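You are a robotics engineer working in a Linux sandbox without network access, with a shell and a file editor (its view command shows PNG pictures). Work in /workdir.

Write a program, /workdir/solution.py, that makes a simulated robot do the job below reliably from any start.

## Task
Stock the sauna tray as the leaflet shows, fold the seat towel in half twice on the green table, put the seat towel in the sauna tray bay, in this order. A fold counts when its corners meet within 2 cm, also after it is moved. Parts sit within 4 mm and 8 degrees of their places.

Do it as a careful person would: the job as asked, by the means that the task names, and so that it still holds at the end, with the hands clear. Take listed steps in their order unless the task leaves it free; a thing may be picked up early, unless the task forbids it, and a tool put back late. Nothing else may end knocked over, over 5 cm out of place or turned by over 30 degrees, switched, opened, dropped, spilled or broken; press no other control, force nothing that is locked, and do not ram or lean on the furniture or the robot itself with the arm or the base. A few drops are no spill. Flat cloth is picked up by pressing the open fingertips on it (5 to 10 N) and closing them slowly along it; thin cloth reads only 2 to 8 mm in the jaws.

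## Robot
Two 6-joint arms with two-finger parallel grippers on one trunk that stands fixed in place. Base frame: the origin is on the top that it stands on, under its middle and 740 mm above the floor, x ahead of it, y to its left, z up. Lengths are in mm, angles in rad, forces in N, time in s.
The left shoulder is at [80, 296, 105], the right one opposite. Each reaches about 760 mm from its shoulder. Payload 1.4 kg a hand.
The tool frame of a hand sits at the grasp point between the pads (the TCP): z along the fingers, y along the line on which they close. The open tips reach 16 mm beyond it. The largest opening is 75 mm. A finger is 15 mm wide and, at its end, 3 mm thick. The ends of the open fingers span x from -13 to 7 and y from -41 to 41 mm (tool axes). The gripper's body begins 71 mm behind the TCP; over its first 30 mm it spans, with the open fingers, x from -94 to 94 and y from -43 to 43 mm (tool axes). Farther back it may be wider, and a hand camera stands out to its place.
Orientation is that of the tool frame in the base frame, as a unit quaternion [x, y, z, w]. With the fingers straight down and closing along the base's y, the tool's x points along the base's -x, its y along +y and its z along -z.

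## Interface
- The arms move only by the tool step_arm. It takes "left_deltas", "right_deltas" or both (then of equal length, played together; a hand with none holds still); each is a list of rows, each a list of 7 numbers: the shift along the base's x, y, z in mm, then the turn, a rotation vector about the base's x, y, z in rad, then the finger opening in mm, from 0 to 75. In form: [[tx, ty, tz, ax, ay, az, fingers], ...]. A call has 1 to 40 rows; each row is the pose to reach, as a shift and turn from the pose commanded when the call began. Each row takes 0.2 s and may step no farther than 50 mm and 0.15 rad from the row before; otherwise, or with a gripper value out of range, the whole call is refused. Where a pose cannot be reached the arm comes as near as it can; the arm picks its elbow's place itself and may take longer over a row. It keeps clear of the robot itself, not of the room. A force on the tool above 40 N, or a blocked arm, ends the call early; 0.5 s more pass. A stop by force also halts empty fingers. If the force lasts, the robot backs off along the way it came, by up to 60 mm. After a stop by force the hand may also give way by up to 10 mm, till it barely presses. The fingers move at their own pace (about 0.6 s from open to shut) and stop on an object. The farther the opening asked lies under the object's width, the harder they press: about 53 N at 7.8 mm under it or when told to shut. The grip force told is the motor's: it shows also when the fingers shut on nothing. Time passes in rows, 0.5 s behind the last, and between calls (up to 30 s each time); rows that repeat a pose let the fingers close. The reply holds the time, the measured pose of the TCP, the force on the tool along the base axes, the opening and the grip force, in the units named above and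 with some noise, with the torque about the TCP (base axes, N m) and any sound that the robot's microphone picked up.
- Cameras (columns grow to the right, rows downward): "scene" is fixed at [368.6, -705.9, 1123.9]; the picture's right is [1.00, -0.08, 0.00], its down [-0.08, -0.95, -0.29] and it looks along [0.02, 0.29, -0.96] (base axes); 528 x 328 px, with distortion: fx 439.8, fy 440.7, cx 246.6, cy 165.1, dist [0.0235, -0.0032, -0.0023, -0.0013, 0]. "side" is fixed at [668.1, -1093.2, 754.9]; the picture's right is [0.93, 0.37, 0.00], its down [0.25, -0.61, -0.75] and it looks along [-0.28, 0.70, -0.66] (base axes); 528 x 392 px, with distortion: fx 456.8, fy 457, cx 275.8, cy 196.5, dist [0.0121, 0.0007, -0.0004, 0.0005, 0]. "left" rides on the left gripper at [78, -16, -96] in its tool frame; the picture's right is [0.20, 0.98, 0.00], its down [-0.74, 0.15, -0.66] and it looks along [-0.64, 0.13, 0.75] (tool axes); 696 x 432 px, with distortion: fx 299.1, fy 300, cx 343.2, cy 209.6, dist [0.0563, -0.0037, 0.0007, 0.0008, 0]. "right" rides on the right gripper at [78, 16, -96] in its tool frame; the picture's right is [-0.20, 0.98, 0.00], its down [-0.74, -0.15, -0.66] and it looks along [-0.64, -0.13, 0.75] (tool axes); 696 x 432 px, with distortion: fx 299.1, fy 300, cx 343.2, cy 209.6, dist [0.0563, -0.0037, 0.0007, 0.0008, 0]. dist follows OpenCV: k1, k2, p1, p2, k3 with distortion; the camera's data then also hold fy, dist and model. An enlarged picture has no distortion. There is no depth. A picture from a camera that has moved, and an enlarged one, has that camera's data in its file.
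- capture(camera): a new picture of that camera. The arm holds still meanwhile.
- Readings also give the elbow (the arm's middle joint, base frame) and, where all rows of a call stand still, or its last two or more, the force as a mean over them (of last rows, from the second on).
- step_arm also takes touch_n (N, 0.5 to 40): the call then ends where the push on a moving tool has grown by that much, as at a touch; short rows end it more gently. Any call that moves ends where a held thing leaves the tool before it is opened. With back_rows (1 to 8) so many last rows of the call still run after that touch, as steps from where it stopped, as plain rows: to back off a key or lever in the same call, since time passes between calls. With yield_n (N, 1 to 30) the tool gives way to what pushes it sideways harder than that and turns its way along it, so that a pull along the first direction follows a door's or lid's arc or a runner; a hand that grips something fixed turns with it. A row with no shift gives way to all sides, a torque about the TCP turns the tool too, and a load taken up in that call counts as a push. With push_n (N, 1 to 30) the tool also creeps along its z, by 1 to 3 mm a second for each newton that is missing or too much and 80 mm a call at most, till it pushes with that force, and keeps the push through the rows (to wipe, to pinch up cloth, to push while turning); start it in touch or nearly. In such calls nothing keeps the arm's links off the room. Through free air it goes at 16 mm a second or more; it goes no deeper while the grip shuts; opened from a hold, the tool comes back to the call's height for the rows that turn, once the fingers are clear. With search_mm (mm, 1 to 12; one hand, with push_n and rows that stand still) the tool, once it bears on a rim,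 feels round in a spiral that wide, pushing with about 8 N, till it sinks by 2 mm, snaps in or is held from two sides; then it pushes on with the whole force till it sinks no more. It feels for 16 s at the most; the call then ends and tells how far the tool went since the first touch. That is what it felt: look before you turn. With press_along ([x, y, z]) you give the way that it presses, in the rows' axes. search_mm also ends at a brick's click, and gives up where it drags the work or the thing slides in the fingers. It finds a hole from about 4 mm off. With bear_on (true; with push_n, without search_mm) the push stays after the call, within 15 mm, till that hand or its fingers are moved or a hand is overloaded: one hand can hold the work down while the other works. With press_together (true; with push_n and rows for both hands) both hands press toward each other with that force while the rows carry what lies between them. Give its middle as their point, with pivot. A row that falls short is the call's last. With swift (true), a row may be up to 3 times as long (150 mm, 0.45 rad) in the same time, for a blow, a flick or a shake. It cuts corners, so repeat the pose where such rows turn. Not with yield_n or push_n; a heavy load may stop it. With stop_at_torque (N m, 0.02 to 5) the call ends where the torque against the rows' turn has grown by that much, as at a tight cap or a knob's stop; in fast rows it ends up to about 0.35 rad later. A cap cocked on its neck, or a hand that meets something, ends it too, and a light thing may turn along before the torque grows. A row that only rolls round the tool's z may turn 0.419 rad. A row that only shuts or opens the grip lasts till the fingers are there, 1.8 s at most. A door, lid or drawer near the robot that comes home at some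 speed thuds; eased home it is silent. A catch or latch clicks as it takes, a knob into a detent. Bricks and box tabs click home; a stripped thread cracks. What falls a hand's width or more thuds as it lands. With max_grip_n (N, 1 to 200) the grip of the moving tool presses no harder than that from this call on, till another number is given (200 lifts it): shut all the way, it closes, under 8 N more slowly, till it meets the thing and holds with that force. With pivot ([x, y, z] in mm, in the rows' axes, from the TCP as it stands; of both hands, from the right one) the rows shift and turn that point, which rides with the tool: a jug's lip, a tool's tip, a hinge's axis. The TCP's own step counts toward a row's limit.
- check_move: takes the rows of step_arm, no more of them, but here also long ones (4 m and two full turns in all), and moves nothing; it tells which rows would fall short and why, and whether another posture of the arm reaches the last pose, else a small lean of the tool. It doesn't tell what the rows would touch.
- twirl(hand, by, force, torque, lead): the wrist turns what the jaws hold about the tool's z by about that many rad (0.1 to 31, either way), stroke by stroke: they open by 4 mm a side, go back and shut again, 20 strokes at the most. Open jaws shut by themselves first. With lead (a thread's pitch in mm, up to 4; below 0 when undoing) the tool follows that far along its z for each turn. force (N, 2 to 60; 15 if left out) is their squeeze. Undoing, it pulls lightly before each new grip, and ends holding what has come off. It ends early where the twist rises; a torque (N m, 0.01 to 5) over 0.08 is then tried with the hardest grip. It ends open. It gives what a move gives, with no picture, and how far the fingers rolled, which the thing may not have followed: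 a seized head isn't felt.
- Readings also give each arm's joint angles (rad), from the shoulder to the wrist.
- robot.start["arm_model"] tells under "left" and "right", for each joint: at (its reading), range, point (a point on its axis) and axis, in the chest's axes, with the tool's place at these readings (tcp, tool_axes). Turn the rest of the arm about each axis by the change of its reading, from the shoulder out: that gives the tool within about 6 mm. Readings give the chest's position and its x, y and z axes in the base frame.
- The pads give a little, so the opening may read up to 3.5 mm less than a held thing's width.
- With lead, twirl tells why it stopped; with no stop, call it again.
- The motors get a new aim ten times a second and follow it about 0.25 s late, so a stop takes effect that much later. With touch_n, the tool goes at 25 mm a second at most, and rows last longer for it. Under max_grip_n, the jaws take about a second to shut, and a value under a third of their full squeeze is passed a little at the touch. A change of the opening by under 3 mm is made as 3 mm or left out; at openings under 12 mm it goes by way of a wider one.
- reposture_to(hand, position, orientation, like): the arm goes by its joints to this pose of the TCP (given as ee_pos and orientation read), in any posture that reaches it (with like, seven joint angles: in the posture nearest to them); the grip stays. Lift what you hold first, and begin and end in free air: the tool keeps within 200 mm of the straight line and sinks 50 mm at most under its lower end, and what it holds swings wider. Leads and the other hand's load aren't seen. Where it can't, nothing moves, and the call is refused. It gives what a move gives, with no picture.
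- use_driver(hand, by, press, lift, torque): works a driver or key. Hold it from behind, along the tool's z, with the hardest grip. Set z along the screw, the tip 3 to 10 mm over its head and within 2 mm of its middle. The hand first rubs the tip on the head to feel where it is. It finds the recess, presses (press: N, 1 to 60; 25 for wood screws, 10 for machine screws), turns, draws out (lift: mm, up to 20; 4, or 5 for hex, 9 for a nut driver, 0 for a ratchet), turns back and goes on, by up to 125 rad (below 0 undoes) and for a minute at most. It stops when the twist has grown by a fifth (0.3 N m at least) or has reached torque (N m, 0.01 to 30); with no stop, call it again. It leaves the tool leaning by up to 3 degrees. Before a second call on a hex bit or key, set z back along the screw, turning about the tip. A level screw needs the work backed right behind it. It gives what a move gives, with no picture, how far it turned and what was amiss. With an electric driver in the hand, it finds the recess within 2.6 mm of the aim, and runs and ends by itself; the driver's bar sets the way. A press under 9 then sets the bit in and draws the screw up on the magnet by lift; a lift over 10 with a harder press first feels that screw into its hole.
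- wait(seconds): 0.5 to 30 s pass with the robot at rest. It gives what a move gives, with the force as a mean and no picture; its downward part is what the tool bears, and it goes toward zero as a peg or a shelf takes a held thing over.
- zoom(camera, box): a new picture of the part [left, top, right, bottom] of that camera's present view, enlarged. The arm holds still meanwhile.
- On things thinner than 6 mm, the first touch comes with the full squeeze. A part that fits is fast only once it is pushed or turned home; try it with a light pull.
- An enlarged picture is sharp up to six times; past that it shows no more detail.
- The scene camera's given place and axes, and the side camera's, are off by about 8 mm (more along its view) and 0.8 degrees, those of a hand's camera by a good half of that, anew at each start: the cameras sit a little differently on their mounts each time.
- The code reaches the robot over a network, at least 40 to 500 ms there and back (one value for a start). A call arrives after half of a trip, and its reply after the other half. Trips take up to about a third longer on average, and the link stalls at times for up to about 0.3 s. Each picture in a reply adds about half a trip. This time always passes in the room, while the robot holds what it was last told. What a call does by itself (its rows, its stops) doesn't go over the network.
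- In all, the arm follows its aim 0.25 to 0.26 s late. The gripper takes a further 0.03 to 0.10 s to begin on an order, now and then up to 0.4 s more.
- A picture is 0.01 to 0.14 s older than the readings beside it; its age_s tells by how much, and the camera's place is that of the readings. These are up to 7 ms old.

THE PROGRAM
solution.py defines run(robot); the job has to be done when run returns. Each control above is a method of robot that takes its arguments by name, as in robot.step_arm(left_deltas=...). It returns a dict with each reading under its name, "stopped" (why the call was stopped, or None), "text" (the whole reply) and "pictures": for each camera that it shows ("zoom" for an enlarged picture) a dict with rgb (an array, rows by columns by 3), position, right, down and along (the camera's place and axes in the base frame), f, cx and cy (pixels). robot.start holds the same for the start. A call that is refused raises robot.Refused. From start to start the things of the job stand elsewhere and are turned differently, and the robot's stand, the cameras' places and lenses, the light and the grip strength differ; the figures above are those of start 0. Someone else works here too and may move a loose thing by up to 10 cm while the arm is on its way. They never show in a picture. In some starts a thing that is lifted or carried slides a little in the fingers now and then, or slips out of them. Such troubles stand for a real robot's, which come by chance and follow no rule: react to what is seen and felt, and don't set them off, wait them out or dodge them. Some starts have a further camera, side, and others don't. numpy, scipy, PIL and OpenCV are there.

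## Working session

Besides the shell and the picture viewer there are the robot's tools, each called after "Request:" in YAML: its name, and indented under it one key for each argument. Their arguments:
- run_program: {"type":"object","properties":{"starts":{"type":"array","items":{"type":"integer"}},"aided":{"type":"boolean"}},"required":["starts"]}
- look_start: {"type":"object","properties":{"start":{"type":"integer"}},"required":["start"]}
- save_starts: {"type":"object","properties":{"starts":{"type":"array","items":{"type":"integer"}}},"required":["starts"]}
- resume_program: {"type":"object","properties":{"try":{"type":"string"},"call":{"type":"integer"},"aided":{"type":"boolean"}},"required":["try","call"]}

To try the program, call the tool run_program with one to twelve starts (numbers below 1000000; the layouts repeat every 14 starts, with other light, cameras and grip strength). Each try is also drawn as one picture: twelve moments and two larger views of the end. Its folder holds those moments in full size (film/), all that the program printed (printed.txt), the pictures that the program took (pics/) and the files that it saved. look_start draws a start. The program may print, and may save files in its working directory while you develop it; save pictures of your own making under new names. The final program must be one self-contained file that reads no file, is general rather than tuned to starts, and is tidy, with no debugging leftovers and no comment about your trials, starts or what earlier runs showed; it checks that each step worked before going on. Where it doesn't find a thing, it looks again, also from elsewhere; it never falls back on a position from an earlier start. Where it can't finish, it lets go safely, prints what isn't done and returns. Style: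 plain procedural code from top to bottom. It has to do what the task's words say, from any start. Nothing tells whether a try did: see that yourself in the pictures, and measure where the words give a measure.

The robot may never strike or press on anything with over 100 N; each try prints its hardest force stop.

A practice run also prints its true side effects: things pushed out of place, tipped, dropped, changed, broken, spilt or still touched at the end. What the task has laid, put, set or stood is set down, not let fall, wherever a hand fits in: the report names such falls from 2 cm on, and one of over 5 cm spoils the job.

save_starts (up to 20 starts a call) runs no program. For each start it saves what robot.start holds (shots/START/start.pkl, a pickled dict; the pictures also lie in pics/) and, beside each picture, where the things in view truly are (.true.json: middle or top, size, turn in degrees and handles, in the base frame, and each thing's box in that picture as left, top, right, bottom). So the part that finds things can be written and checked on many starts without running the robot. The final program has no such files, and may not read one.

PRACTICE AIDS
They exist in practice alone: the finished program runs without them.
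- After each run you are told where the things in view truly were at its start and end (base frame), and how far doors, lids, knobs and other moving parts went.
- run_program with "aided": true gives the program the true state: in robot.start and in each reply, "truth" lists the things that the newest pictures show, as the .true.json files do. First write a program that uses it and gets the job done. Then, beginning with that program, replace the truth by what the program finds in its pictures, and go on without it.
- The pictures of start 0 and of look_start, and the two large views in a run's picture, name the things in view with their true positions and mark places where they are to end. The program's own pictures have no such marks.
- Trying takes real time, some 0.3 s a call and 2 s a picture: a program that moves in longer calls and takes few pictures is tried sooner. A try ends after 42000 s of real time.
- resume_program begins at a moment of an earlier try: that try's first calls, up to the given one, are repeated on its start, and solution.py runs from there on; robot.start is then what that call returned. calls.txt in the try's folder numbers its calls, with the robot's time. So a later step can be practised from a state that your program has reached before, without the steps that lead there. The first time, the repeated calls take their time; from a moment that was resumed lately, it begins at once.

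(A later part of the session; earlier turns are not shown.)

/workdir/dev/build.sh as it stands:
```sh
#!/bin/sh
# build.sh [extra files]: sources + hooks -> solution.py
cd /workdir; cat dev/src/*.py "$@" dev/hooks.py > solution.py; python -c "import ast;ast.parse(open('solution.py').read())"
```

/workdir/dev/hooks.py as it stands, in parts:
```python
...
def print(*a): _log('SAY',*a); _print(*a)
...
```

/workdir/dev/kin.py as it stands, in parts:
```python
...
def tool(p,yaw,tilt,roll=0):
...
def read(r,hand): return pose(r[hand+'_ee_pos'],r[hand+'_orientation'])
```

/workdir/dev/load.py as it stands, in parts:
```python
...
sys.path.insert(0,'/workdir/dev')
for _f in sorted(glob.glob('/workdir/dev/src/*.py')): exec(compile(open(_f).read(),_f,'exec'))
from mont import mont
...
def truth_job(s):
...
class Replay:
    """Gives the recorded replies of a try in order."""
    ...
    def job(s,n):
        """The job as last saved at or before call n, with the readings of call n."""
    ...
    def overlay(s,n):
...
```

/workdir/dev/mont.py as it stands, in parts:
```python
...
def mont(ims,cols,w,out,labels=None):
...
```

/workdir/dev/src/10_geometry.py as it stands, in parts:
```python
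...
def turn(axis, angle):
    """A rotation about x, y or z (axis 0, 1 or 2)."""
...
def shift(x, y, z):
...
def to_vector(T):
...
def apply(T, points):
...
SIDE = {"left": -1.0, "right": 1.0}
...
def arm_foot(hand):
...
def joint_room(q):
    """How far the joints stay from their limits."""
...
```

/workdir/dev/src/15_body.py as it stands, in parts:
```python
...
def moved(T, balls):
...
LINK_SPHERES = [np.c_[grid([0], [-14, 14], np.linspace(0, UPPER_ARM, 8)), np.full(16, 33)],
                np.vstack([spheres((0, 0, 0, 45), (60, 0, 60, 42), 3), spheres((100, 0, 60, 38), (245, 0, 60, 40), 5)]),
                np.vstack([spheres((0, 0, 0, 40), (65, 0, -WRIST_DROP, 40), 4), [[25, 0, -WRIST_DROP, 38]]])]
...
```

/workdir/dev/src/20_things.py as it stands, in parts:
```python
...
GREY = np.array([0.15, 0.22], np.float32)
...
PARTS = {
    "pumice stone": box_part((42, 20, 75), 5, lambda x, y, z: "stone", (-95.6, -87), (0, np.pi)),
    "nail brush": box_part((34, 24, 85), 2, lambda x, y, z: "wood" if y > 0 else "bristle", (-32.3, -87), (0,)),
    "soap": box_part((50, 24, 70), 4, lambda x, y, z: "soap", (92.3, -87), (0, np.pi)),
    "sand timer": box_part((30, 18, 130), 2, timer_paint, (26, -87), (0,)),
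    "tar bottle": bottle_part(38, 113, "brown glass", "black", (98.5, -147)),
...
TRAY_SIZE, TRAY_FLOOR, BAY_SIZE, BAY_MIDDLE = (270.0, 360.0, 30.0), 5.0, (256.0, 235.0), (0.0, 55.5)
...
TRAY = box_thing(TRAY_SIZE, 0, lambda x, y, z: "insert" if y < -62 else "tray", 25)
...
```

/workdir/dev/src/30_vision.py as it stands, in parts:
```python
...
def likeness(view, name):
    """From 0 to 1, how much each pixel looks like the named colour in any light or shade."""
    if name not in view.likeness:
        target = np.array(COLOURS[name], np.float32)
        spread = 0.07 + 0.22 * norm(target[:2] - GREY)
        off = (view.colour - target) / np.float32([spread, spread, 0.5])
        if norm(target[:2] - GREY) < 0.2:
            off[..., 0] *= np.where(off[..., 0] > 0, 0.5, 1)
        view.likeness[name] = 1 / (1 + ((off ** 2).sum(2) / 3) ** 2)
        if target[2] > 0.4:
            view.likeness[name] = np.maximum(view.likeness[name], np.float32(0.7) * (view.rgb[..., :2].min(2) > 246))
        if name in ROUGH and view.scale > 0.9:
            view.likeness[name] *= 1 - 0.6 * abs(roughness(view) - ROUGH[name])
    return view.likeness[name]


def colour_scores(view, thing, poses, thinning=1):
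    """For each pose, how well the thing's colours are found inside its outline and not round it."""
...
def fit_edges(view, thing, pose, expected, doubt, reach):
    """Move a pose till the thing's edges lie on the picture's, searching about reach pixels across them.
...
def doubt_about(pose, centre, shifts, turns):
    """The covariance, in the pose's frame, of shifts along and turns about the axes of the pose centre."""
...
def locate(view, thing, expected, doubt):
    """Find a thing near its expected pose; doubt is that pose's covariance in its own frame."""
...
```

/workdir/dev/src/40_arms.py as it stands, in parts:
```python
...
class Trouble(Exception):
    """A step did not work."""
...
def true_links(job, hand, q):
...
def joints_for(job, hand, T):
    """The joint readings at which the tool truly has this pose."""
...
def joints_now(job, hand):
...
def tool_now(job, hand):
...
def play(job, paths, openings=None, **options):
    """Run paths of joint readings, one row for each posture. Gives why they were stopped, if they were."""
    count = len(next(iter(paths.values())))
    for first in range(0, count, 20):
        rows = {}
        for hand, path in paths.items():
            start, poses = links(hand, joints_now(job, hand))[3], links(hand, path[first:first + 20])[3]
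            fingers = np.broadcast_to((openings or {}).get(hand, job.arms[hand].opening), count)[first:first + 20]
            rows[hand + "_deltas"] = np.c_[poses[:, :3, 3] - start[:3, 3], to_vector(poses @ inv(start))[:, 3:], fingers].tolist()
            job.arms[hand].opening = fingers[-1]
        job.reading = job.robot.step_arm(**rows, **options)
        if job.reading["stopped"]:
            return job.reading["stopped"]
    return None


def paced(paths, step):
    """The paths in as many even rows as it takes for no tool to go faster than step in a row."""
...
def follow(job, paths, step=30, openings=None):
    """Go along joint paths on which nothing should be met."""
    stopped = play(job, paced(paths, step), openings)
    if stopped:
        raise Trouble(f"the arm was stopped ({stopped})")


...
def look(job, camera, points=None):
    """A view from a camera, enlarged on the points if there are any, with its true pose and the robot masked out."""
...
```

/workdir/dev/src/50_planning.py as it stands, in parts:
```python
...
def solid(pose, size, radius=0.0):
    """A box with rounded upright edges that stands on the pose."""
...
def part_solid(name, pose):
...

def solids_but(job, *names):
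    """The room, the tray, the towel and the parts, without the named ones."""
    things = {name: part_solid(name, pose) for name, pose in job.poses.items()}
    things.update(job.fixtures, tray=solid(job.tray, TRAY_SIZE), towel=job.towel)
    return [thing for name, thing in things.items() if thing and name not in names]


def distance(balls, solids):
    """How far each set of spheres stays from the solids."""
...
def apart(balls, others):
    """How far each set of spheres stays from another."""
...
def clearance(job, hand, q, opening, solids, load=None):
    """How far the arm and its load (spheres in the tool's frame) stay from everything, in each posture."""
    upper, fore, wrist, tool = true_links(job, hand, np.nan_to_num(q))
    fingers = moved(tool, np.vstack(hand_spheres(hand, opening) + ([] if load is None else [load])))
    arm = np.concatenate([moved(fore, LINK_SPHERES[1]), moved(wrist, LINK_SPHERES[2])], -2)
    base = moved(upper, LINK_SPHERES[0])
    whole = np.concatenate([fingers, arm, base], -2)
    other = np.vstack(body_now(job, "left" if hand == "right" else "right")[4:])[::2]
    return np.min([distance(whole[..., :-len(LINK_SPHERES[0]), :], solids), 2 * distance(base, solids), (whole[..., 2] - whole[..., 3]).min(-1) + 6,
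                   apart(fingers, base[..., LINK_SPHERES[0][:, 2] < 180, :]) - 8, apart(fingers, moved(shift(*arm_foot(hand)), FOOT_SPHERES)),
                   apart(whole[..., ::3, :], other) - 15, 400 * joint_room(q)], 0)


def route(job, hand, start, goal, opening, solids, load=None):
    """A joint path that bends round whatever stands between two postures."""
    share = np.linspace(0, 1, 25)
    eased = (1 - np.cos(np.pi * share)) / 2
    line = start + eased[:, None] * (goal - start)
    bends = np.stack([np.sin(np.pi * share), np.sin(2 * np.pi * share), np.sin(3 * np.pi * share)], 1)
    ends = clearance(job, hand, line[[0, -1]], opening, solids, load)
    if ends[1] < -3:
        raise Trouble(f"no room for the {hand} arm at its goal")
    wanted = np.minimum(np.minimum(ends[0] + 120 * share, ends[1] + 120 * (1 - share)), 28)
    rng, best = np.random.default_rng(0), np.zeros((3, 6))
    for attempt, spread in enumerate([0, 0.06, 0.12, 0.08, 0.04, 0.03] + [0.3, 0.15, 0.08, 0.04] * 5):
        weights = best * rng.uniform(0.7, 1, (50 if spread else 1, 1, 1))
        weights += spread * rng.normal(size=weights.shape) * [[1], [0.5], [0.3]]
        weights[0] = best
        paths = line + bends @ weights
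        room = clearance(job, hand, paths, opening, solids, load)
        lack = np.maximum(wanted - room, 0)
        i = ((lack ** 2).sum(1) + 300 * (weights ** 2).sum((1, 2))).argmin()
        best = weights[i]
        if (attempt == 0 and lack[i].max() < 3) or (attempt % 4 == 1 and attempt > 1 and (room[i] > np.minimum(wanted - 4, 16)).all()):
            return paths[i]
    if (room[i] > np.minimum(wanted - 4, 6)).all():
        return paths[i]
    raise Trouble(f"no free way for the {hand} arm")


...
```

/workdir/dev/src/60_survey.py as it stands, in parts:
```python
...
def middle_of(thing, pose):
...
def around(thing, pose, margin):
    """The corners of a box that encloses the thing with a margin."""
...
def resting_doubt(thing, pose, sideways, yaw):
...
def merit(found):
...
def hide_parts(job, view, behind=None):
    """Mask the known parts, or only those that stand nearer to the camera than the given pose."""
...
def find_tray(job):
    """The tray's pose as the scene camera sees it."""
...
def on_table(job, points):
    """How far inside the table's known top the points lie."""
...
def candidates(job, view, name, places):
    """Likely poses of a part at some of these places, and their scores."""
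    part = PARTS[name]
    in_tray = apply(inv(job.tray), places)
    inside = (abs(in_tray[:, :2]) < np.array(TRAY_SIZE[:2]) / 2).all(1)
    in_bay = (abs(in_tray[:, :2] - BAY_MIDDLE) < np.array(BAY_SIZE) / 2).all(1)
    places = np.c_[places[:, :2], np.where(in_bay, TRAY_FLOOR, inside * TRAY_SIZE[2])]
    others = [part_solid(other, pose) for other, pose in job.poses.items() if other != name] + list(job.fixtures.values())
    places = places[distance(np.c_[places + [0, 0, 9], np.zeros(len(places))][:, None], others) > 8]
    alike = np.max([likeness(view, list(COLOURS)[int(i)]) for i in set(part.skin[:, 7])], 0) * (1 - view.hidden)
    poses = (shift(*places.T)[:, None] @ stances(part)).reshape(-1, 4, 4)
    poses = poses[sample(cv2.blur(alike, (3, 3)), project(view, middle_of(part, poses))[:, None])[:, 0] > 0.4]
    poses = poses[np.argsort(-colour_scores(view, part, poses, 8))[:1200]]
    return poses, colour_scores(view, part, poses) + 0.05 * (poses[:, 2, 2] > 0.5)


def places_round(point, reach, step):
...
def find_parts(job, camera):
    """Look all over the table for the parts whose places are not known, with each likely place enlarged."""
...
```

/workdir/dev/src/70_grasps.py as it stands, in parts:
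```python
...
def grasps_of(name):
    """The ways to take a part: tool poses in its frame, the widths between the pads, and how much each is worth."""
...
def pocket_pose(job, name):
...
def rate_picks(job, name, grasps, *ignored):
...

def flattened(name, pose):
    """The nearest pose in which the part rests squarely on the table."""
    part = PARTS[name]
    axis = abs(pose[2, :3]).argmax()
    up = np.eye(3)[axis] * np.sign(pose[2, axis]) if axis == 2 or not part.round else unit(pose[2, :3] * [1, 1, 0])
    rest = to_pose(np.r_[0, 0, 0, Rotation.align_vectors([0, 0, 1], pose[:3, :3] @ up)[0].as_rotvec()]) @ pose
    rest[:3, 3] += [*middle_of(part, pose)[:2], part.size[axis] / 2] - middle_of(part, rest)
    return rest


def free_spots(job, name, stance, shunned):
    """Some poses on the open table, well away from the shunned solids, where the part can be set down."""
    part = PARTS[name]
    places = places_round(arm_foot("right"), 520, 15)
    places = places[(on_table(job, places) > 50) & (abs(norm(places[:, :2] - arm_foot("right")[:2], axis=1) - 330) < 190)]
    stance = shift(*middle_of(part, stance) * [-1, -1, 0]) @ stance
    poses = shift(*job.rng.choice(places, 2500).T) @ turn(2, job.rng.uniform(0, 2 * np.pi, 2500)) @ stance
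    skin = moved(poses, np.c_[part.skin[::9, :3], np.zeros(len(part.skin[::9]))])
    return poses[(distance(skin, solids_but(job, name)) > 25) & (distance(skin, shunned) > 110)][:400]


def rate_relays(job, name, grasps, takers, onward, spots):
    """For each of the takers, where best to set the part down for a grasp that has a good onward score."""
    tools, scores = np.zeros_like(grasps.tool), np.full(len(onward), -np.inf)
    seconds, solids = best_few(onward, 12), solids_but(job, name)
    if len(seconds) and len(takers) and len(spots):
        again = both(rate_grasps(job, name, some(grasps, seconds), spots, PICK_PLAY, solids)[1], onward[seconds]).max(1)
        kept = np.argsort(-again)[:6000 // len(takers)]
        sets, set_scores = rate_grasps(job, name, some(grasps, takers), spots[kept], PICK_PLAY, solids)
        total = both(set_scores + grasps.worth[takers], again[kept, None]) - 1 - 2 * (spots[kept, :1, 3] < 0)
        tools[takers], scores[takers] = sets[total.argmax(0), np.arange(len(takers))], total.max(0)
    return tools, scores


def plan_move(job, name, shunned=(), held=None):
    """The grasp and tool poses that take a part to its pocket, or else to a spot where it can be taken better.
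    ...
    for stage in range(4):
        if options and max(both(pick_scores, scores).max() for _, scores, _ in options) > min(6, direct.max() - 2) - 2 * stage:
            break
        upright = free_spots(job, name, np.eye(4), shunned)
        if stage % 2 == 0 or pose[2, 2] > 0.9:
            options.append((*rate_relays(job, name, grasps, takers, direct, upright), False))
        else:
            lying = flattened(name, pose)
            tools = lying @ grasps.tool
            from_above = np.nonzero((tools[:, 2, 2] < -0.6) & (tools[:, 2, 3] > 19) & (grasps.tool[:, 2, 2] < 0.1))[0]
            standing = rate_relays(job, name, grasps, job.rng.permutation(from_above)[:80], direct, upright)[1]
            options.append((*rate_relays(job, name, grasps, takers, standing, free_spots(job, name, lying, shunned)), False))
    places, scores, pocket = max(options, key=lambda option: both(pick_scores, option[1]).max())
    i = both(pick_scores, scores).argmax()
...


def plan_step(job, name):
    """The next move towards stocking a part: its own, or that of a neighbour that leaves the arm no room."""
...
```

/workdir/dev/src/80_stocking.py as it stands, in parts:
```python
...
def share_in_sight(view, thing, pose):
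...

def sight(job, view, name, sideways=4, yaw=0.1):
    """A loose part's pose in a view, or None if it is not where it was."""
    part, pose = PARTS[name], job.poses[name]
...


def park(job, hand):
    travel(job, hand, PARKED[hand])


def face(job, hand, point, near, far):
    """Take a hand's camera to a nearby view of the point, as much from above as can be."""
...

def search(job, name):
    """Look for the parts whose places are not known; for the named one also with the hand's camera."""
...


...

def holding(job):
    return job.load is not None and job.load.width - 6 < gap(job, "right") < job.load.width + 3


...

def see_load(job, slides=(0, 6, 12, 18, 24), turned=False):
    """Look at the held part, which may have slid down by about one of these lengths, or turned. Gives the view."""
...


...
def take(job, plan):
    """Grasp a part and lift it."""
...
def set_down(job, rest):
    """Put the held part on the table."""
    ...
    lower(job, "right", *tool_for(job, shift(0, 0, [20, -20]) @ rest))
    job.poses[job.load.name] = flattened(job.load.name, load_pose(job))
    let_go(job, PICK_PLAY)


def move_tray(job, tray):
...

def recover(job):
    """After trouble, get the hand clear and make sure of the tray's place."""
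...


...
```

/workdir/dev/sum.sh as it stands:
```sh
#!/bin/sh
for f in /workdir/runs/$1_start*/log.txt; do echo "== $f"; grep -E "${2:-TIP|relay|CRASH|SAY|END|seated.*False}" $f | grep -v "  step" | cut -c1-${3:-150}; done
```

```bash
cd /workdir; dev/sum.sh 017 "TIP|PLAN|CRASH|seated.*False" | awk '!s[$3 $4 $5 $6 $7 $8 $9]++' ; awk '$1>=186' runs/017_start3/log.txt | cut -c1-210
```

```text
== /workdir/runs/017_start0/log.txt
54 t62 PLAN pumice stone pocket 15 t0 h59 w20
71 t95 TIP pumice stone -1.0 -1.0 depth 24.3 dz 1.9 4 5 0 F-1*|0 1 6 F-0|0 1 13 F0|0 1 23 F-2*
76 t100 PLAN nail brush pocket 15 t18 h61 w24
92 t128 TIP nail brush 1.0 1.0 depth 24.2 dz -1.5 -6 -3 -4 F-0*|1 1 9 F-0|0 1 14 F0|1 2 23 F-1*
97 t134 PLAN soap relay 10 t-5 h62 w24
111 t154 PLAN soap pocket 8 t30 h62 w24
170 t202 CRASH <run_path>.Trouble: the soap could not be stocked < 1490, in stock < 1508, in run < 1595, in run < Traceback (most recent call last):
63 t62 PLAN pumice stone pocket 14 t24 h67 w20
80 t90 TIP pumice stone 1.0 -1.0 depth 25.5 dz -5.3 -5 4 -7 F-1*|2 -3 7 F0|1 -3 13 F-0|1 -3 24 F0*
85 t95 PLAN nail brush relay 14 t0 h53 w24
100 t119 PLAN nail brush pocket 15 t12 h61 w24
117 t148 TIP nail brush -1.0 1.0 depth 22.6 dz 1.6 4 -3 -2 F-1*|-1 2 3 F-0|-2 1 10 F0|-1 1 20 F-0*
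122 t153 PLAN soap pocket 3 t30 h62 w24
139 t183 TIP soap -1.0 1.0 depth 22.7 dz 2.9 1 -2 1 F-1|1 -2 8 F-1|1 -2 18 F-0*|1 -1 18 F-1*
144 t188 PLAN sand timer relay 4 t138 h66 w30
160 t218 PLAN sand timer relay 8 t54 h58 w30
176 t248 PLAN sand timer pocket 13 t24 h74 w18
195 t269 PLAN sand timer pocket 14 t24 h74 w18
389 t476 CRASH <run_path>.Trouble: the sand timer could not be stocked < 1490, in stock < 1508, in run < 1595, in run < Traceback (most recent call la
67 t96 TIP pumice stone -1.0 1.0 depth 23.9 dz 2.7 3 -3 0 F-1*|1 -0 5 F-1|1 1 11 F1|2 0 22 F-1*
72 t102 PLAN nail brush pocket 7 t-17 h77 w34
91 t143 TIP nail brush -1.0 -1.0 depth 22.7 dz 0.8 3 5 -2 F0*|1 1 5 F-1|0 0 11 F1|0 -0 21 F-0*
96 t150 PLAN soap pocket 6 t30 h62 w24
112 t181 TIP soap -1.0 -1.0 depth 24.7 dz 1.1 9 5 -2 F2*|1 1 3 F-1|1 0 10 F-0|1 1 23 F-1*
117 t187 PLAN sand timer relay 4 t138 h58 w30
133 t217 PLAN sand timer relay 6 t72 h74 w30
52 t66 PLAN pumice stone pocket 15 t6 h59 w20
68 t95 TIP pumice stone 1.0 -1.0 depth 24.4 dz 0.7 -4 4 -2 F-1*|1 0 7 F-0|1 -0 13 F1|0 0 23 F-1*
91 t130 TIP nail brush -1.0 -1.0 depth 23.0 dz 1.3 4 4 -2 F-1*|1 -2 4 F-1|1 -1 12 F0|2 -1 21 F0*
96 t136 PLAN soap relay 8 t0 h46 w24
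111 t161 PLAN soap pocket 4 t30 h62 w24
157 t223 TIP soap -1.0 1.0 depth 22.4 dz 2.5 8 -5 -2 F4|1 -1 6 F-2|1 -1 14 F0|2 -1 20 F-1*
162 t228 PLAN sand timer relay 6 t90 h74 w30
177 t256 PLAN sand timer relay 9 t60 h66 w30
186 t270   step r 18 d -126.2 64.2 36.2 at -148 -71 102 F -1 1 1 gap 29.1 56.6  
187 t270   locate 187 right sand timer col 0.27 share 0.29 moved 0.1 -21.3 -13.3 | -24.7 0.2 -0.0 err -18.2 5.2 21.4
187 t270   held 187 sand timer moved 21.6 -0.6 12.5 | 0.0 0.1 -0.0 err -13.6 1.5 15.6
188 t273   step r 15 d -1.2 -2.5 -36.8 at -156 -70 101 F -1 1 0 gap 29.1 57.3 {'touch_n': 7} stopped in row 8 (right hand): the force on the tool changed by as much as was asked; the 
188 t273 LET_GO
189 t274   step r 2 d 0.0 0.0 0.0 at -155 -70 101 F 0 0 0 gap 46.0 0.0  
190 t276   step r 6 d 36.3 -32.9 25.2 at -119 -103 125 F 0 0 -1 gap 46.0 0.1  
190 t276 LOOK_OVER sand timer
191 t278   step r 7 d 39.7 -40.0 44.1 at -78 -144 171 F 0 0 -1 gap 46.0 0.2  
192 t278   locate 192 right sand timer col 0.72 share 0.65 moved 2.7 3.8 0.6 | 0.2 0.2 3.0 err -11.8 1.7 0.6
192 t278 PLAN sand timer pocket 14 t24 h74 w18
192 t278 TAKE
193 t283   step r 16 d -98.0 70.7 -45.8 at -175 -74 126 F 1 -0 -1 gap 34.1 0.1  
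194 t283   locate 194 right sand timer col 0.65 share 0.62 moved 5.6 -11.0 0.8 | 0.2 -0.1 -1.7 err -4.7 -6.0 0.4
195 t285   step r 2 d 15.4 3.2 -13.4 at -161 -71 111 F -1 0 1 gap 34.1 0.1  
196 t286   step r 4 d 11.4 11.9 -35.1 at -151 -59 77 F -2 -0 6 gap 34.1 0.1  
197 t287   step r 1 d 1.4 -0.8 -1.2 at -151 -59 77 F -2 -0 10 gap 34.1 0.0  
198 t288   step r 1 d 1.1 -0.5 -1.1 at -150 -59 76 F -0 -2 9 gap 34.1 0.1  
199 t289   step r 3 d 0.0 0.0 0.0 at -151 -57 76 F -1 -1 9 gap 17.2 57.2 {'max_grip_n': 55} 
200 t291   step r 4 d -0.0 0.0 38.0 at -148 -60 108 F -0 -0 -1 gap 17.2 57.5  
201 t291   locate 201 right sand timer col 0.62 share 0.70 moved 4.1 0.4 -1.9 | 0.2 -7.2 -0.1 err -4.9 -8.1 0.0
201 t291   held 201 sand timer moved 5.8 0.1 0.1 | -0.2 -7.2 0.0 err -4.9 -8.1 0.0
201 t291 INSERT
201 t291 SAY Trying again: no room for the right arm at its goal.
201 t291 RECOVER
202 t293   step r 4 d -0.0 0.0 40.0 at -148 -60 151 F 2 -1 -2 gap 16.9 56.9  
204 t293   locate 204 scene tray col 0.83 share 0.90 moved -0.7 3.7 0.0 | -0.0 -0.0 0.7 
204 t293 SET_DOWN
205 t299   step r 20 d 74.8 -44.6 432.8 at -77 -102 579 F 0 -0 0 gap 16.9 56.8  
206 t301   step r 20 d 277.4 150.4 -189.3 at 2 -137 625 F -1 0 -3 gap 16.9 57.2  
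206 t301 END cpu 41 3
```

```bash
cd /workdir; grep -B9 -m2 "SAY" runs/017_start1/log.txt | cut -c1-170; grep -B9 -m1 "SAY" runs/017_start2/log.txt | cut -c1-170;  grep -B12 -m1 "SAY" runs/017_start0/log.txt | cut -c1-170
```

```text
173 t244   step r 2 d 0.0 0.0 0.0 at 381 -357 52 F 1 0 -0 gap 46.2 0.1  
174 t246   step r 7 d -45.2 9.0 29.7 at 335 -347 81 F 1 0 -1 gap 46.2 0.1  
174 t246 LOOK_OVER sand timer
175 t248   step r 7 d -49.2 -3.2 61.3 at 285 -352 141 F 1 0 0 gap 46.2 0.0  
176 t248   locate 176 right sand timer col 0.56 share 0.69 moved 1.2 1.2 -1.0 | -0.0 -0.1 -0.4 err 1.4 0.6 -1.0
176 t248 PLAN sand timer pocket 13 t24 h74 w18
176 t248 TAKE
177 t254   step r 20 d 111.7 10.3 -17.4 at 396 -340 124 F -1 -0 -1 gap 34.0 0.0  
178 t254   locate 178 right sand timer col 0.05 share 0.86 moved -1.1 -1.3 0.1 | 0.0 -0.0 0.8 err 0.3 1.9 -0.9
178 t254 SAY Trying again: the sand timer is no longer where it was.
--
192 t260   locate 192 scene sand timer col 0.46 share 0.26 moved -1.6 3.2 -0.0 | -0.1 -0.1 3.2 err 6.3 3.5 -0.0
193 t268   step r 20 d 483.8 147.8 -148.1 at 318 -408 186 F 0 -0 -1 gap 34.0 0.1  
194 t269   step r 1 d 4.2 27.0 -8.5 at 321 -380 177 F 0 0 0 gap 34.0 0.0  
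195 t269   locate 195 right lotion bottle col 0.62 share 0.80 moved -1.6 -1.6 0.3 | -0.1 -0.0 -0.3 err 0.5 0.8 -0.3
195 t269   locate 195 right sand timer col 0.77 share 0.59 moved 1.2 0.5 -1.2 | -0.0 0.1 -0.1 err 1.6 1.4 -1.2
195 t269 PLAN sand timer pocket 14 t24 h74 w18
195 t269 TAKE
196 t274   step r 17 d 75.6 39.0 -53.8 at 395 -341 123 F -1 0 -1 gap 34.0 0.0  
197 t274   locate 197 right sand timer col 0.06 share 0.79 moved 0.8 -0.8 0.3 | 0.1 -0.0 0.5 err 0.6 0.9 -0.9
197 t274 SAY Trying again: the sand timer is no longer where it was.
146 t244   step r 2 d 0.0 0.0 0.0 at 422 -332 75 F -0 -0 -1 gap 46.2 0.1  
147 t246   step r 6 d -45.3 -27.9 14.6 at 377 -361 87 F 0 0 -2 gap 46.2 0.1  
147 t246 LOOK_OVER sand timer
148 t248   step r 7 d -23.8 -24.9 63.5 at 353 -387 151 F 0 -1 -1 gap 46.2 0.0  
149 t248   locate 149 right sand timer col 0.65 share 0.87 moved 4.0 1.7 0.3 | 0.0 0.1 -4.0 err -2.0 -1.0 0.3
149 t248 PLAN sand timer pocket 14 t24 h74 w18
149 t248 TAKE
150 t254   step r 16 d 69.1 80.0 -22.8 at 419 -305 127 F -2 1 0 gap 34.0 0.1  
151 t254   locate 151 right sand timer col 0.21 share 0.11 moved -0.2 -12.6 0.2 | -0.0 -0.0 -1.0 err -13.0 -6.9 0.5
151 t254 SAY Trying again: the sand timer is no longer where it was.
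111 t154 PLAN soap pocket 8 t30 h62 w24
111 t154 TAKE
112 t157   step r 5 d -28.3 13.0 -49.7 at 322 -250 112 F 1 0 1 gap 40.4 0.1  
113 t157   locate 113 right soap col 0.87 share 0.74 moved 1.4 0.4 -0.5 | 0.1 0.0 -0.0 err 2.5 0.2 -1.2
114 t158   step r 2 d 10.9 -2.8 -13.0 at 333 -253 100 F 0 0 1 gap 40.4 0.0  
115 t160   step r 5 d 19.3 -5.5 -35.2 at 352 -261 65 F 0 0 0 gap 40.4 0.1  
116 t161   step r 1 d 0.8 1.9 -0.2 at 353 -259 64 F 0 0 0 gap 40.4 0.1  
117 t162   step r 3 d 0.0 0.0 0.0 at 352 -259 64 F -0 1 0 gap 23.2 52.6 {'max_grip_n': 55} 
118 t164   step r 4 d 0.1 0.0 37.9 at 353 -258 102 F 0 -1 -2 gap 23.2 52.6  
119 t164   held 119 soap moved -0.3 -0.3 0.6 | 0.0 -0.0 -0.0 err 2.6 0.8 -0.6
119 t164 INSERT
120 t166   step r 14 d 140.7 -367.5 25.1 at 493 -434 149 F -2 0 -1 gap 0.0 37.1  stopped in row 8 (right hand): the held thing left the tool; the commanded pose is now th
120 t166 SAY Trying again: the arm was stopped (stopped in row 8 (right hand): the held thing left the tool; the commanded pose is now the measured one).
```

```bash
cd /workdir; python - <<'EOF'
exec(open('/workdir/dev/load.py').read())
ims=[];lab=[]
for run,ns in (('017_start1',[176,178]),('017_start2',[149,151]),('017_start3',[187,192,194,201])):
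    R=Replay(run)
    for n in ns: ims.append(R.overlay(n)); lab.append(run[-1]+':%d'%n)
mont(ims,4,400,'/workdir/tmp/m.png',lab)
EOF
awk '$1>=177 && $1<=187' runs/017_start3/log.txt | cut -c1-150
```

```text
177 t256   locate 177 right sand timer col 0.80 share 0.91 moved -0.5 -0.4 0.9 | 0.0 -0.2 0.0 err -7.3 -4.6 0.4
177 t256 PLAN sand timer relay 9 t60 h66 w30
177 t256 TAKE
178 t259   step r 7 d -2.1 18.2 -68.0 at -52 -130 75 F 1 -1 -1 gap 46.0 0.0  
179 t259   locate 179 right sand timer col 0.70 share 0.45 moved 0.2 -1.3 -0.8 | -0.0 -0.1 0.1 err -6.5 -4.7 1.7
180 t260   step r 1 d 9.3 -1.9 -11.1 at -42 -132 65 F -1 0 -0 gap 46.0 0.1  
181 t262   step r 5 d 18.1 -6.1 -35.6 at -24 -140 30 F -4 2 2 gap 46.0 0.0  
182 t262   step r 1 d -0.1 1.5 -0.6 at -24 -140 30 F -4 -1 6 gap 45.8 0.0  
183 t264   step r 3 d 0.0 0.0 0.0 at -22 -138 30 F -0 -0 1 gap 29.1 56.9 {'max_grip_n': 55} 
184 t265   step r 4 d -0.0 0.0 38.0 at -22 -137 64 F -1 0 -1 gap 29.1 57.4  
185 t265   locate 185 right sand timer col 0.31 share 0.67 moved 0.1 -1.4 -3.9 | -0.0 0.1 0.0 err -2.9 -5.1 4.2
185 t265   held 185 sand timer moved 4.0 -0.1 0.8 | -0.0 0.0 0.0 err -2.9 -5.1 4.2
185 t265 SET_DOWN
186 t270   step r 18 d -126.2 64.2 36.2 at -148 -71 102 F -1 1 1 gap 29.1 56.6  
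187 t270   locate 187 right sand timer col 0.27 share 0.29 moved 0.1 -21.3 -13.3 | -24.7 0.2 -0.0 err -18.2 5.2 21.4
187 t270   held 187 sand timer moved 21.6 -0.6 12.5 | 0.0 0.1 -0.0 err -13.6 1.5 15.6
```

View /workdir/tmp/m.png

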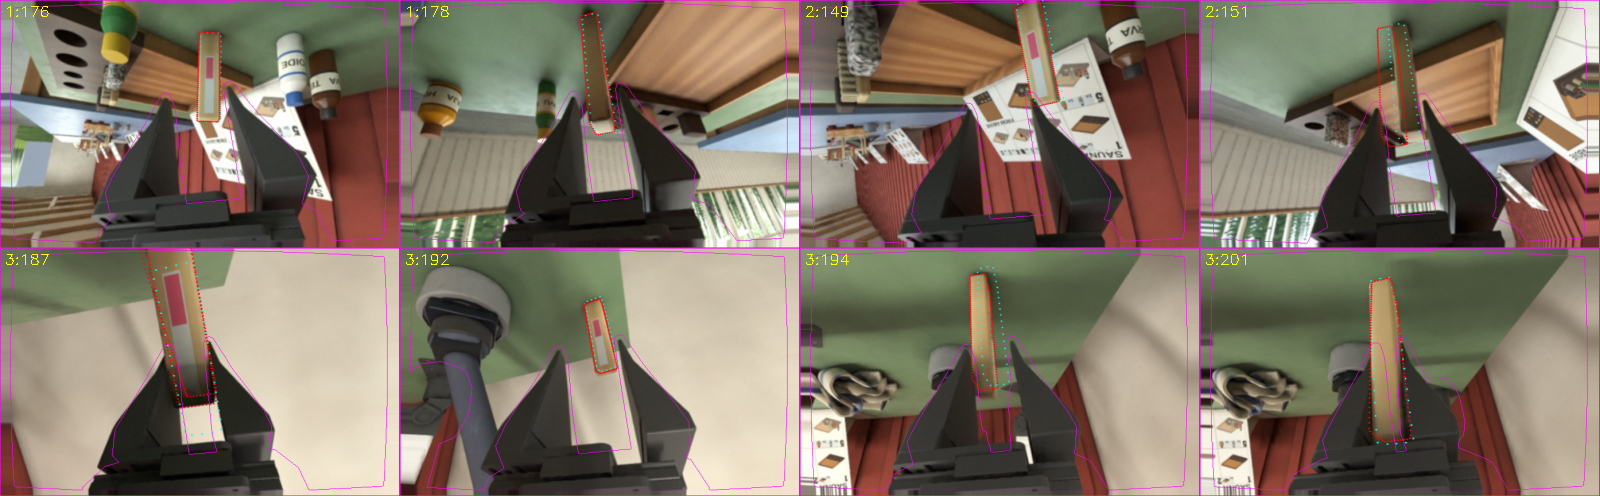

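```bash
cd /workdir; python - <<'EOF'
def edit(p,*pairs):
    p='/workdir/dev/src/'+p; s=open(p).read()
    for a,b in pairs:
        assert a in s,(p,a)
        s=s.replace(a,b)
    open(p,'w').write(s)
edit('50_planning.py',
('''def solids_but(job, *names):''','''def tray_solids(job):
    """The block with the pockets and the three walls of the bay."""
    width, depth, top = TRAY_SIZE
    wall, block = (width - BAY_SIZE[0]) / 2, depth / 2 + BAY_MIDDLE[1] - BAY_SIZE[1] / 2
    boxes = [(0, (block - depth) / 2, width, block), (0, (depth - wall) / 2, width, wall),
             ((width - wall) / 2, 0, wall, depth), ((wall - width) / 2, 0, wall, depth)]
    return [solid(job.tray @ shift(x, y, 0), (*size, top)) for x, y, *size in boxes]


def ground(job, points):
    """The height of table, bay or pocket block under the points."""
    flat = (points[..., :2] - job.tray[:2, 3]) @ job.tray[:2, :2]
    in_bay = (abs(flat - BAY_MIDDLE) < np.array(BAY_SIZE) / 2).all(-1)
    return np.where(in_bay, TRAY_FLOOR, TRAY_SIZE[2] * (abs(flat) < np.array(TRAY_SIZE[:2]) / 2).all(-1))


def solids_but(job, *names):'''),
('''    things.update(job.fixtures, tray=solid(job.tray, TRAY_SIZE), towel=job.towel)
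    return [thing for name, thing in things.items() if thing and name not in names]''',
'''    things.update(job.fixtures, towel=job.towel)
    return [thing for name, thing in things.items() if thing and name not in names] + tray_solids(job)'''),
('''    return np.min([distance(whole[..., :-len(LINK_SPHERES[0]), :], solids), 2 * distance(base, solids), (whole[..., 2] - whole[..., 3]).min(-1) + 6,
                   apart(''','''    floor = np.minimum(ground(job, tool[..., :3, 3]), TRAY_FLOOR)
    return np.min([distance(whole[..., :-len(LINK_SPHERES[0]), :], solids), 2 * distance(base, solids),
                   (whole[..., 2] - whole[..., 3]).min(-1) + 6 - floor,
                   apart('''),
('''        i = ((lack ** 2).sum(1) + 300 * (weights ** 2).sum((1, 2))).argmin()
''','''        tool = true_links(job, hand, paths)[3][..., :3, 3]
        risk = np.maximum(tool[..., 2] - 320, 0) / 10 + (0 if load is None else np.maximum(40 - on_table(job, tool), 0) / 5)
        i = ((lack ** 2 + risk ** 2).sum(1) + 300 * (weights ** 2).sum((1, 2))).argmin()
'''))
edit('60_survey.py',
('''    in_tray = apply(inv(job.tray), places)
    inside = (abs(in_tray[:, :2]) < np.array(TRAY_SIZE[:2]) / 2).all(1)
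    in_bay = (abs(in_tray[:, :2] - BAY_MIDDLE) < np.array(BAY_SIZE) / 2).all(1)
    places = np.c_[places[:, :2], np.where(in_bay, TRAY_FLOOR, inside * TRAY_SIZE[2])]
''','''    places = np.c_[places[:, :2], ground(job, places)]
'''))
edit('70_grasps.py',
('''def flattened(name, pose):
    """The nearest pose in which the part rests squarely on the table."""''','''def flattened(job, name, pose):
    """The nearest pose in which the part rests squarely on what is under it."""'''),
('''    rest[:3, 3] += [*middle_of(part, pose)[:2], part.size[axis] / 2] - middle_of(part, rest)''',
'''    middle = middle_of(part, pose)
    rest[:3, 3] += [*middle[:2], ground(job, middle) + part.size[axis] / 2] - middle_of(part, rest)'''),
('''"""Some poses on the open table, well away''','''"""Some poses on the open table or in the bay, well away'''),
('''    places = places_round(arm_foot("right"), 520, 15)
    places = places[(on_table(job, places) > 50) & (abs(norm(places[:, :2] - arm_foot("right")[:2], axis=1) - 330) < 190)]
    stance = shift(*middle_of(part, stance) * [-1, -1, 0]) @ stance
''','''    places = places_round(arm_foot("right"), 570, 15)
    places[:, 2] = ground(job, places)
    within = abs(norm(places[:, :2] - arm_foot("right")[:2], axis=1) - 355) < 215
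    places = places[within & (on_table(job, places) > 70) & (places[:, 2] <= TRAY_FLOOR)]
    stance = shift(*-middle_of(part, stance) * [1, 1, 0] - [0, 0, apply(stance, part.pieces[0])[:, 2].min()]) @ stance
'''),
('flattened(name, pose)','flattened(job, name, pose)'),
('- 2 * (spots[kept, :1, 3] < 0)','- 4 * (spots[kept, :1, 3] < 60)'))
edit('40_arms.py',
('''        rows = {}
        for hand, path in paths.items():''','''        rows = {}
        for hand, path in paths.items():'''),
('''            rows[hand + "_deltas"] = np.c_[poses[:, :3, 3] - start[:3, 3], to_vector(poses @ inv(start))[:, 3:], fingers].tolist()
            job.arms[hand].opening = fingers[-1]
        job.reading = job.robot.step_arm(**rows, **options)
''','''            rows[hand] = np.c_[poses[:, :3, 3] - start[:3, 3], to_vector(poses @ inv(start))[:, 3:], fingers]
            job.arms[hand].opening = fingers[-1]
        lead = int(max(max(norm(row[0, :3]) / 48, norm(row[0, 3:6]) / 0.14) for row in rows.values()))
        ramp = np.c_[np.outer(np.arange(1, lead + 1) / (lead + 1), np.ones(6)), np.ones(lead)]
        deltas = {hand + "_deltas": np.vstack([ramp * row[0], row]).tolist() for hand, row in rows.items()}
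        job.reading = job.robot.step_arm(**deltas, **options)
'''))
s=open('/workdir/dev/src/80_stocking.py').read()
a=s.index('def sight('); b=s.index('def park(')
c=s.index('def search('); d=s.index('def holding(')
e=s.index('def recover(')
s=s[:a]+'''def sight(job, view, name):
    """A loose part's pose in a view, or None if it is not where it was. In deep shade its outline has to do."""
    part, pose = PARTS[name], job.poses[name]
    view = hide_parts(job, view, pose)
    doubt = resting_doubt(part, pose, 4, 0.1) + doubt_about(pose, view.pose, 1, 0.003)
    outlined, _, share = fit_edges(view, part, pose, pose, doubt, 7)
    found = max(locate(view, part, pose, doubt), key=merit,
                *[SimpleNamespace(pose=outlined, share=share, colour=colour_scores(view, part, outlined[None])[0])])
    return found.pose if found.share > 0.62 or (merit(found) > 0.7 and found.colour > 0.15) else None


'''.replace('''    found = max(locate(view, part, pose, doubt), key=merit,
                *[SimpleNamespace(pose=outlined, share=share, colour=colour_scores(view, part, outlined[None])[0])])
''','''    by_outline = SimpleNamespace(pose=outlined, share=share, colour=colour_scores(view, part, outlined[None])[0])
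    found = max(by_outline, locate(view, part, pose, doubt), key=merit)
''')+s[b:c]+'''def check_parts(job, camera):
    """Forget the places of loose parts that should be in the camera's view and are not."""
    view = look(job, camera)
    for name, pose in list(job.poses.items()):
        close = norm(pose[:3, 3] - view.pose[:3, 3]) < 1.8 * view.pose[2, 3]
        if name not in job.stocked and close and share_in_sight(hide_parts(job, view, pose), PARTS[name], pose) > 0.7:
            found = sight(job, view if camera in SIDE else look(job, camera, around(PARTS[name], pose, 30)), name)
            if found is None:
                del job.poses[name]
            elif camera in SIDE:
                job.poses[name] = found


def search(job, name):
    """Check tray and parts with the scene camera and look for what is missing; for the named part also from the hand."""
    park(job, "right")
    tray = find_tray(job)
    if norm(around(TRAY, tray, 0) - around(TRAY, job.tray, 0), axis=1).max() > 12:
        move_tray(job, tray)
    check_parts(job, "scene")
    if len(job.poses) < len(PARTS):
        find_parts(job, "scene")
    for bearing, reach in ((0, 280), (-0.4, 500), (-0.7, 300), (0.7, 300), (0.2, 480), (1.6, 300), (-0.9, 450)):
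        if name not in job.poses:
            face(job, "right", arm_foot("right") * [1, 1, 0] + reach * turn(2, bearing)[:3, 0], 280, 380)
            find_parts(job, "right")
    if name not in job.poses:
        raise Trouble(f"the {name} is not to be seen")


def look_over(job, name):
    """Check the loose parts from above the named one, and look anew for those that are not in their places."""
    for _ in range(3):
        if name not in job.poses:
            search(job, name)
        face(job, "right", middle_of(PARTS[name], job.poses[name]), 230, 300)
        known = len(job.poses)
        check_parts(job, "right")
        if len(job.poses) < len(PARTS):
            find_parts(job, "right")
        if len(job.poses) >= known and name in job.poses:
            return
        search(job, name)


'''+s[d:e]+'''def recover(job, name):
    """After trouble, get the hand clear, put down what it holds, and look at everything again."""
    if not holding(job):
        job.load = None
    for height in (40, 20):
        raised = joints_for(job, "right", shift(0, 0, height) @ tool_now(job, "right"))
        if tool_now(job, "right")[2, 3] < 140 and joint_room(raised) > 0:
            play(job, paced({"right": np.array([joints_now(job, "right"), raised])}, 10))
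    if job.load:
        plan = plan_move(job, job.load.name, [part_solid(job.load.name, pocket_pose(job, job.load.name))], job.load.held)
        if not np.isfinite(plan.score):
            raise Trouble(f"there is no place to put down the {job.load.name}")
        set_down(job, plan.rest)
    search(job, name)


def stock(job, name):
    """Get a part into its pocket, by way of other moves if need be."""
    troubled = False
    for _ in range(12):
        try:
            if troubled:
                recover(job, name)
            look_over(job, name)
            plan, troubled = plan_step(job, name), False
            take(job, plan)
            (insert if plan.pocket else set_down)(job, plan.rest)
        except Trouble as trouble:
            print(f"Trying again: {trouble}.")
            troubled = True
        if name in job.stocked:
            return
    raise Trouble(f"the {name} could not be stocked")
'''
s=s.replace('flattened(job.load.name,','flattened(job, job.load.name,').replace('slides=(0, 6, 12, 18, 24)','slides=range(0, 43, 6)')
open('/workdir/dev/src/80_stocking.py','w').write(s)
edit('40_arms.py',('''            raise Trouble(f"the arm was stopped ({stopped})")''' if 0 else '''raise Trouble(f"the arm was stopped ({stopped})")''','''raise Trouble(f"the arm {stopped.split(';')[0]}")'''))
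edit('30_vision.py',('''        if norm(target[:2] - GREY) < 0.2:
''','''        off[..., 2] *= np.where((off[..., 2] < 0) & (target[2] > 0.2), 0.7, 1)
        if norm(target[:2] - GREY) < 0.2:
'''))
EOF
cat dev/t12.py; dev/build.sh
```

```text
exec(open('dev/load.py').read())
for s in map(int,sys.argv[1:]):
    job=truth_job(s);out=[];job.stocked=[]
    for name in PARTS:
        for k in range(5):
            t0=time.time()
            try: p=plan_step(job,name)
            except Trouble: out.append(name[:4]+' NONE');break
            G=p.grasp
            if name in list(PARTS)[:4] or p.score<5 or not p.pocket: out.append('%s%s %.0f t%d h%d w%d%s'%(p.name[:4],'' if p.pocket else '*',p.score,np.degrees(np.arctan2(G[2,0]*-1,-G[2,2])),G[2,3],p.width,' %.0fs'%(time.time()-t0) if time.time()-t0>2 else ''))
            job.poses[p.name]=p.rest
            if p.pocket: break
        job.poses[name]=pocket_pose(job,name);job.stocked.append(name)
    print(s,' | '.join(out),flush=True)
```

```bash
cd /workdir; cat > dev/t20.py <<'EOF'
# dropped parts: how often is there a plan?
exec(open('dev/load.py').read())
rng=np.random.default_rng(int(sys.argv[1]))
for trial in range(int(sys.argv[2])):
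    job=truth_job(int(rng.integers(14)));k=int(rng.integers(8));name=list(PARTS)[k];part=PARTS[name]
    for n in list(PARTS)[:k]: job.poses[n]=pocket_pose(job,n);job.stocked.append(n)
    a=job.poses[name][:3,3];b=pocket_pose(job,name)[:3,3]
    for _ in range(500):
        p=a+rng.uniform(0.1,1)*(b-a)+rng.normal(size=3)*35
        ax=rng.choice([0,0,0,1]) if not part.round else 0
        T=flattened(job,name,shift(*p)@turn(2,rng.uniform(0,6.28))@turn(0,np.pi/2)@turn(2,ax*np.pi/2+rng.integers(2)*np.pi)@shift(0,0,-part.size[2]/2))
        if distance(moved(T,np.c_[part.skin[:,:3],0*part.skin[:,0]]),solids_but(job,name))>-0.5: break
    job.poses[name]=T;out=[];t0=time.time()
    for j in range(6):
        try: p=plan_step(job,name)
        except Trouble: out.append('NONE');break
        G=p.grasp;out.append('%s%s %.0f t%d h%d w%d'%(p.name[:4],'' if p.pocket else '*',p.score,np.degrees(np.arctan2(G[2,0]*-1,-G[2,2])),G[2,3],p.width))
        job.poses[p.name]=p.rest
        if p.pocket: break
    print(name[:5],np.round(apply(inv(job.tray),middle_of(part,T)[None])[0]),' | '.join(out),'%.0fs'%(time.time()-t0),flush=True)
EOF
(OMP_NUM_THREADS=1 timeout 500 python dev/t12.py 0 1 2 3 5 6 7 > tmp/a.txt &  OMP_NUM_THREADS=1 timeout 500 python dev/t20.py 0 22 > tmp/b.txt; wait); cat tmp/a.txt tmp/b.txt
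```

```text
0 pumi 15 t0 h59 w20 | nail 15 t18 h61 w24 | soap* 10 t-5 h54 w24 | soap 7 t30 h62 w24 | sand* 7 t90 h74 w30 | sand* 8 t72 h82 w30 | sand 14 t30 h82 w18
1 pumi 14 t24 h67 w20 | nail* 14 t0 h53 w24 | nail 15 t12 h61 w24 | soap 6 t30 h62 w24 | sand* 4 t138 h74 w30 | sand* 6 t90 h74 w30 | sand* 9 t54 h66 w30 | sand 14 t24 h82 w18
2 pumi 15 t0 h59 w20 | nail 7 t-17 h77 w34 | soap 6 t30 h62 w24 | sand* 3 t132 h58 w30 | sand* 6 t72 h74 w30 | sand 14 t30 h74 w18
3 pumi 15 t0 h59 w20 | nail 15 t12 h61 w24 | soap* 10 t0 h46 w24 | soap 8 t30 h62 w24 | sand* 7 t90 h74 w30 | sand* 9 t66 h66 w30 | sand 14 t24 h74 w18 | hone* 6 t-11 h32 w41 13s
5 pumi 15 t0 h59 w20 | nail 14 t30 h69 w24 | soap 7 t30 h62 w24 | sand* 4 t90 h66 w30 | sand* 8 t-41 h66 w30 | sand 15 t24 h82 w18
birch [ -25. -164.   44.] NONE 17s
honey [-209. -196.   20.] hone* 8 t-41 h40 w41 | hone 8 t60 h48 w41 10s
sand  [-133.   13.   39.] sand* 9 t-41 h66 w30 | sand 15 t24 h82 w18 1s
pumic [-310. -135.   21.] pumi* 10 t-89 h43 w20 | pumi* 9 t60 h43 w20 | pumi 15 t6 h59 w20 4s
soap [ 109. -102.   42.] NONE 1s
birch [-201.  -76.   14.] birc* 9 t-47 h50 w29 | birc 13 t-17 h58 w29 13s
soap [ 8.  4. 17.] soap* 7 t-53 h46 w50 | soap 8 t30 h62 w24 1s
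lotio [-197.  -58.   17.] loti* 2 t-65 h55 w34 | loti 16 t0 h71 w34 16s
honey [-113. -169.   50.] hone* 5 t-29 h40 w41 | hone 8 t60 h48 w41 12s
birch [  -2. -169.   44.] birc* 2 t72 h66 w29 | birc 13 t-17 h58 w29 14s
lotio [-156. -122.   17.] NONE 1s
sand  [ 10. -65.  39.] sand* 4 t-96 h18 w30 | sand* 8 t-65 h74 w30 | sand 15 t24 h74 w18 2s
honey [-259. -121.   20.] hone 6 t60 h48 w41 0s
tar b [ -38. -139.   49.] NONE 23s
lotio [-191.  -98.   17.] NONE 22s
soap [ 13. -93.  55.] soap* 3 t-114 h14 w24 | NONE 2s
sand  [ 20. -84.  45.] sand* 1 t-41 h114 w18 | sand 11 t18 h82 w18 1s
nail  [-240.  118.   12.] NONE 2s
tar b [-68.  30.  24.] NONE 21s
tar b [-212.  106.   19.] NONE 19s
sand  [ 18. -77.  39.] sand* 2 t-59 h18 w30 | sand* 9 t-41 h66 w30 | sand 15 t24 h82 w18 2s
tar b [-222.  161.   19.] NONE 23s
```

```bash
cd /workdir; cat > dev/ed.py <<'EOF'
def edit(p,*pairs):
    p='/workdir/dev/src/'+p if '/' not in p else p; s=open(p).read()
    for a,b in pairs:
        assert a in s,(p,a)
        s=s.replace(a,b)
    open(p,'w').write(s)
def swap(p,start,end,new):
    p='/workdir/dev/src/'+p; s=open(p).read()
    a=s.index(start); b=s.index(end,a+1) if end else len(s)
    open(p,'w').write(s[:a]+new+s[b:])
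EOF
python - <<'EOF'
exec(open('/workdir/dev/ed.py').read())
edit('70_grasps.py',
('''            tools = lying @ grasps.tool
            from_above = np.nonzero((tools[:, 2, 2] < -0.6) & (tools[:, 2, 3] > 19) & (grasps.tool[:, 2, 2] < 0.1))[0]
''','''            tools = shift(0, 0, -ground(job, lying[:3, 3])) @ lying @ turn(2, PARTS[name].turns)[:, None] @ grasps.tool
            from_above = np.nonzero(((tools[..., 2, 2] < -0.6) & (tools[..., 2, 3] > 15)).any(0) & (grasps.tool[:, 2, 2] < 0.1))[0]
'''))
edit('/workdir/dev/t20.py',("except Trouble: out.append('NONE');break","except Trouble: out.append('NONE pick %.0f'%rate_picks(job,name,grasps_of(name))[1].max());break"))
EOF
(OMP_NUM_THREADS=1 timeout 300 python -X faulthandler -c "
import faulthandler,sys; faulthandler.dump_traceback_later(100,exit=True); sys.argv=['',6,7]; exec(open('dev/t12.py').read())" > tmp/a.txt 2>&1 &  OMP_NUM_THREADS=1 timeout 500 python dev/t20.py 0 22 > tmp/b.txt; wait); cat tmp/a.txt; grep -E "NONE" tmp/b.txt
```

```text
6 birc* 15 t12 h58 w29 30s | pumi* 10 t-23 h35 w42 | pumi 15 t6 h59 w20 | nail 9 t12 h77 w24 | soap 7 t30 h62 w24 | sand* 6 t90 h74 w30 | sand* 6 t72 h74 w30 | sand 14 t36 h74 w18
7 pumi 12 t6 h67 w20 | nail 12 t12 h77 w24 | soap 7 t30 h62 w24 | sand* 7 t84 h106 w30 | sand 15 t24 h82 w18
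soap [ 109. -102.   42.] NONE pick -inf 1s
lotio [-156. -122.   17.] NONE pick -inf 34s
nail  [-240.  118.   12.] NONE pick 3 2s
```

```bash
cd /workdir
dev/build.sh
```

```text
(no output)
```

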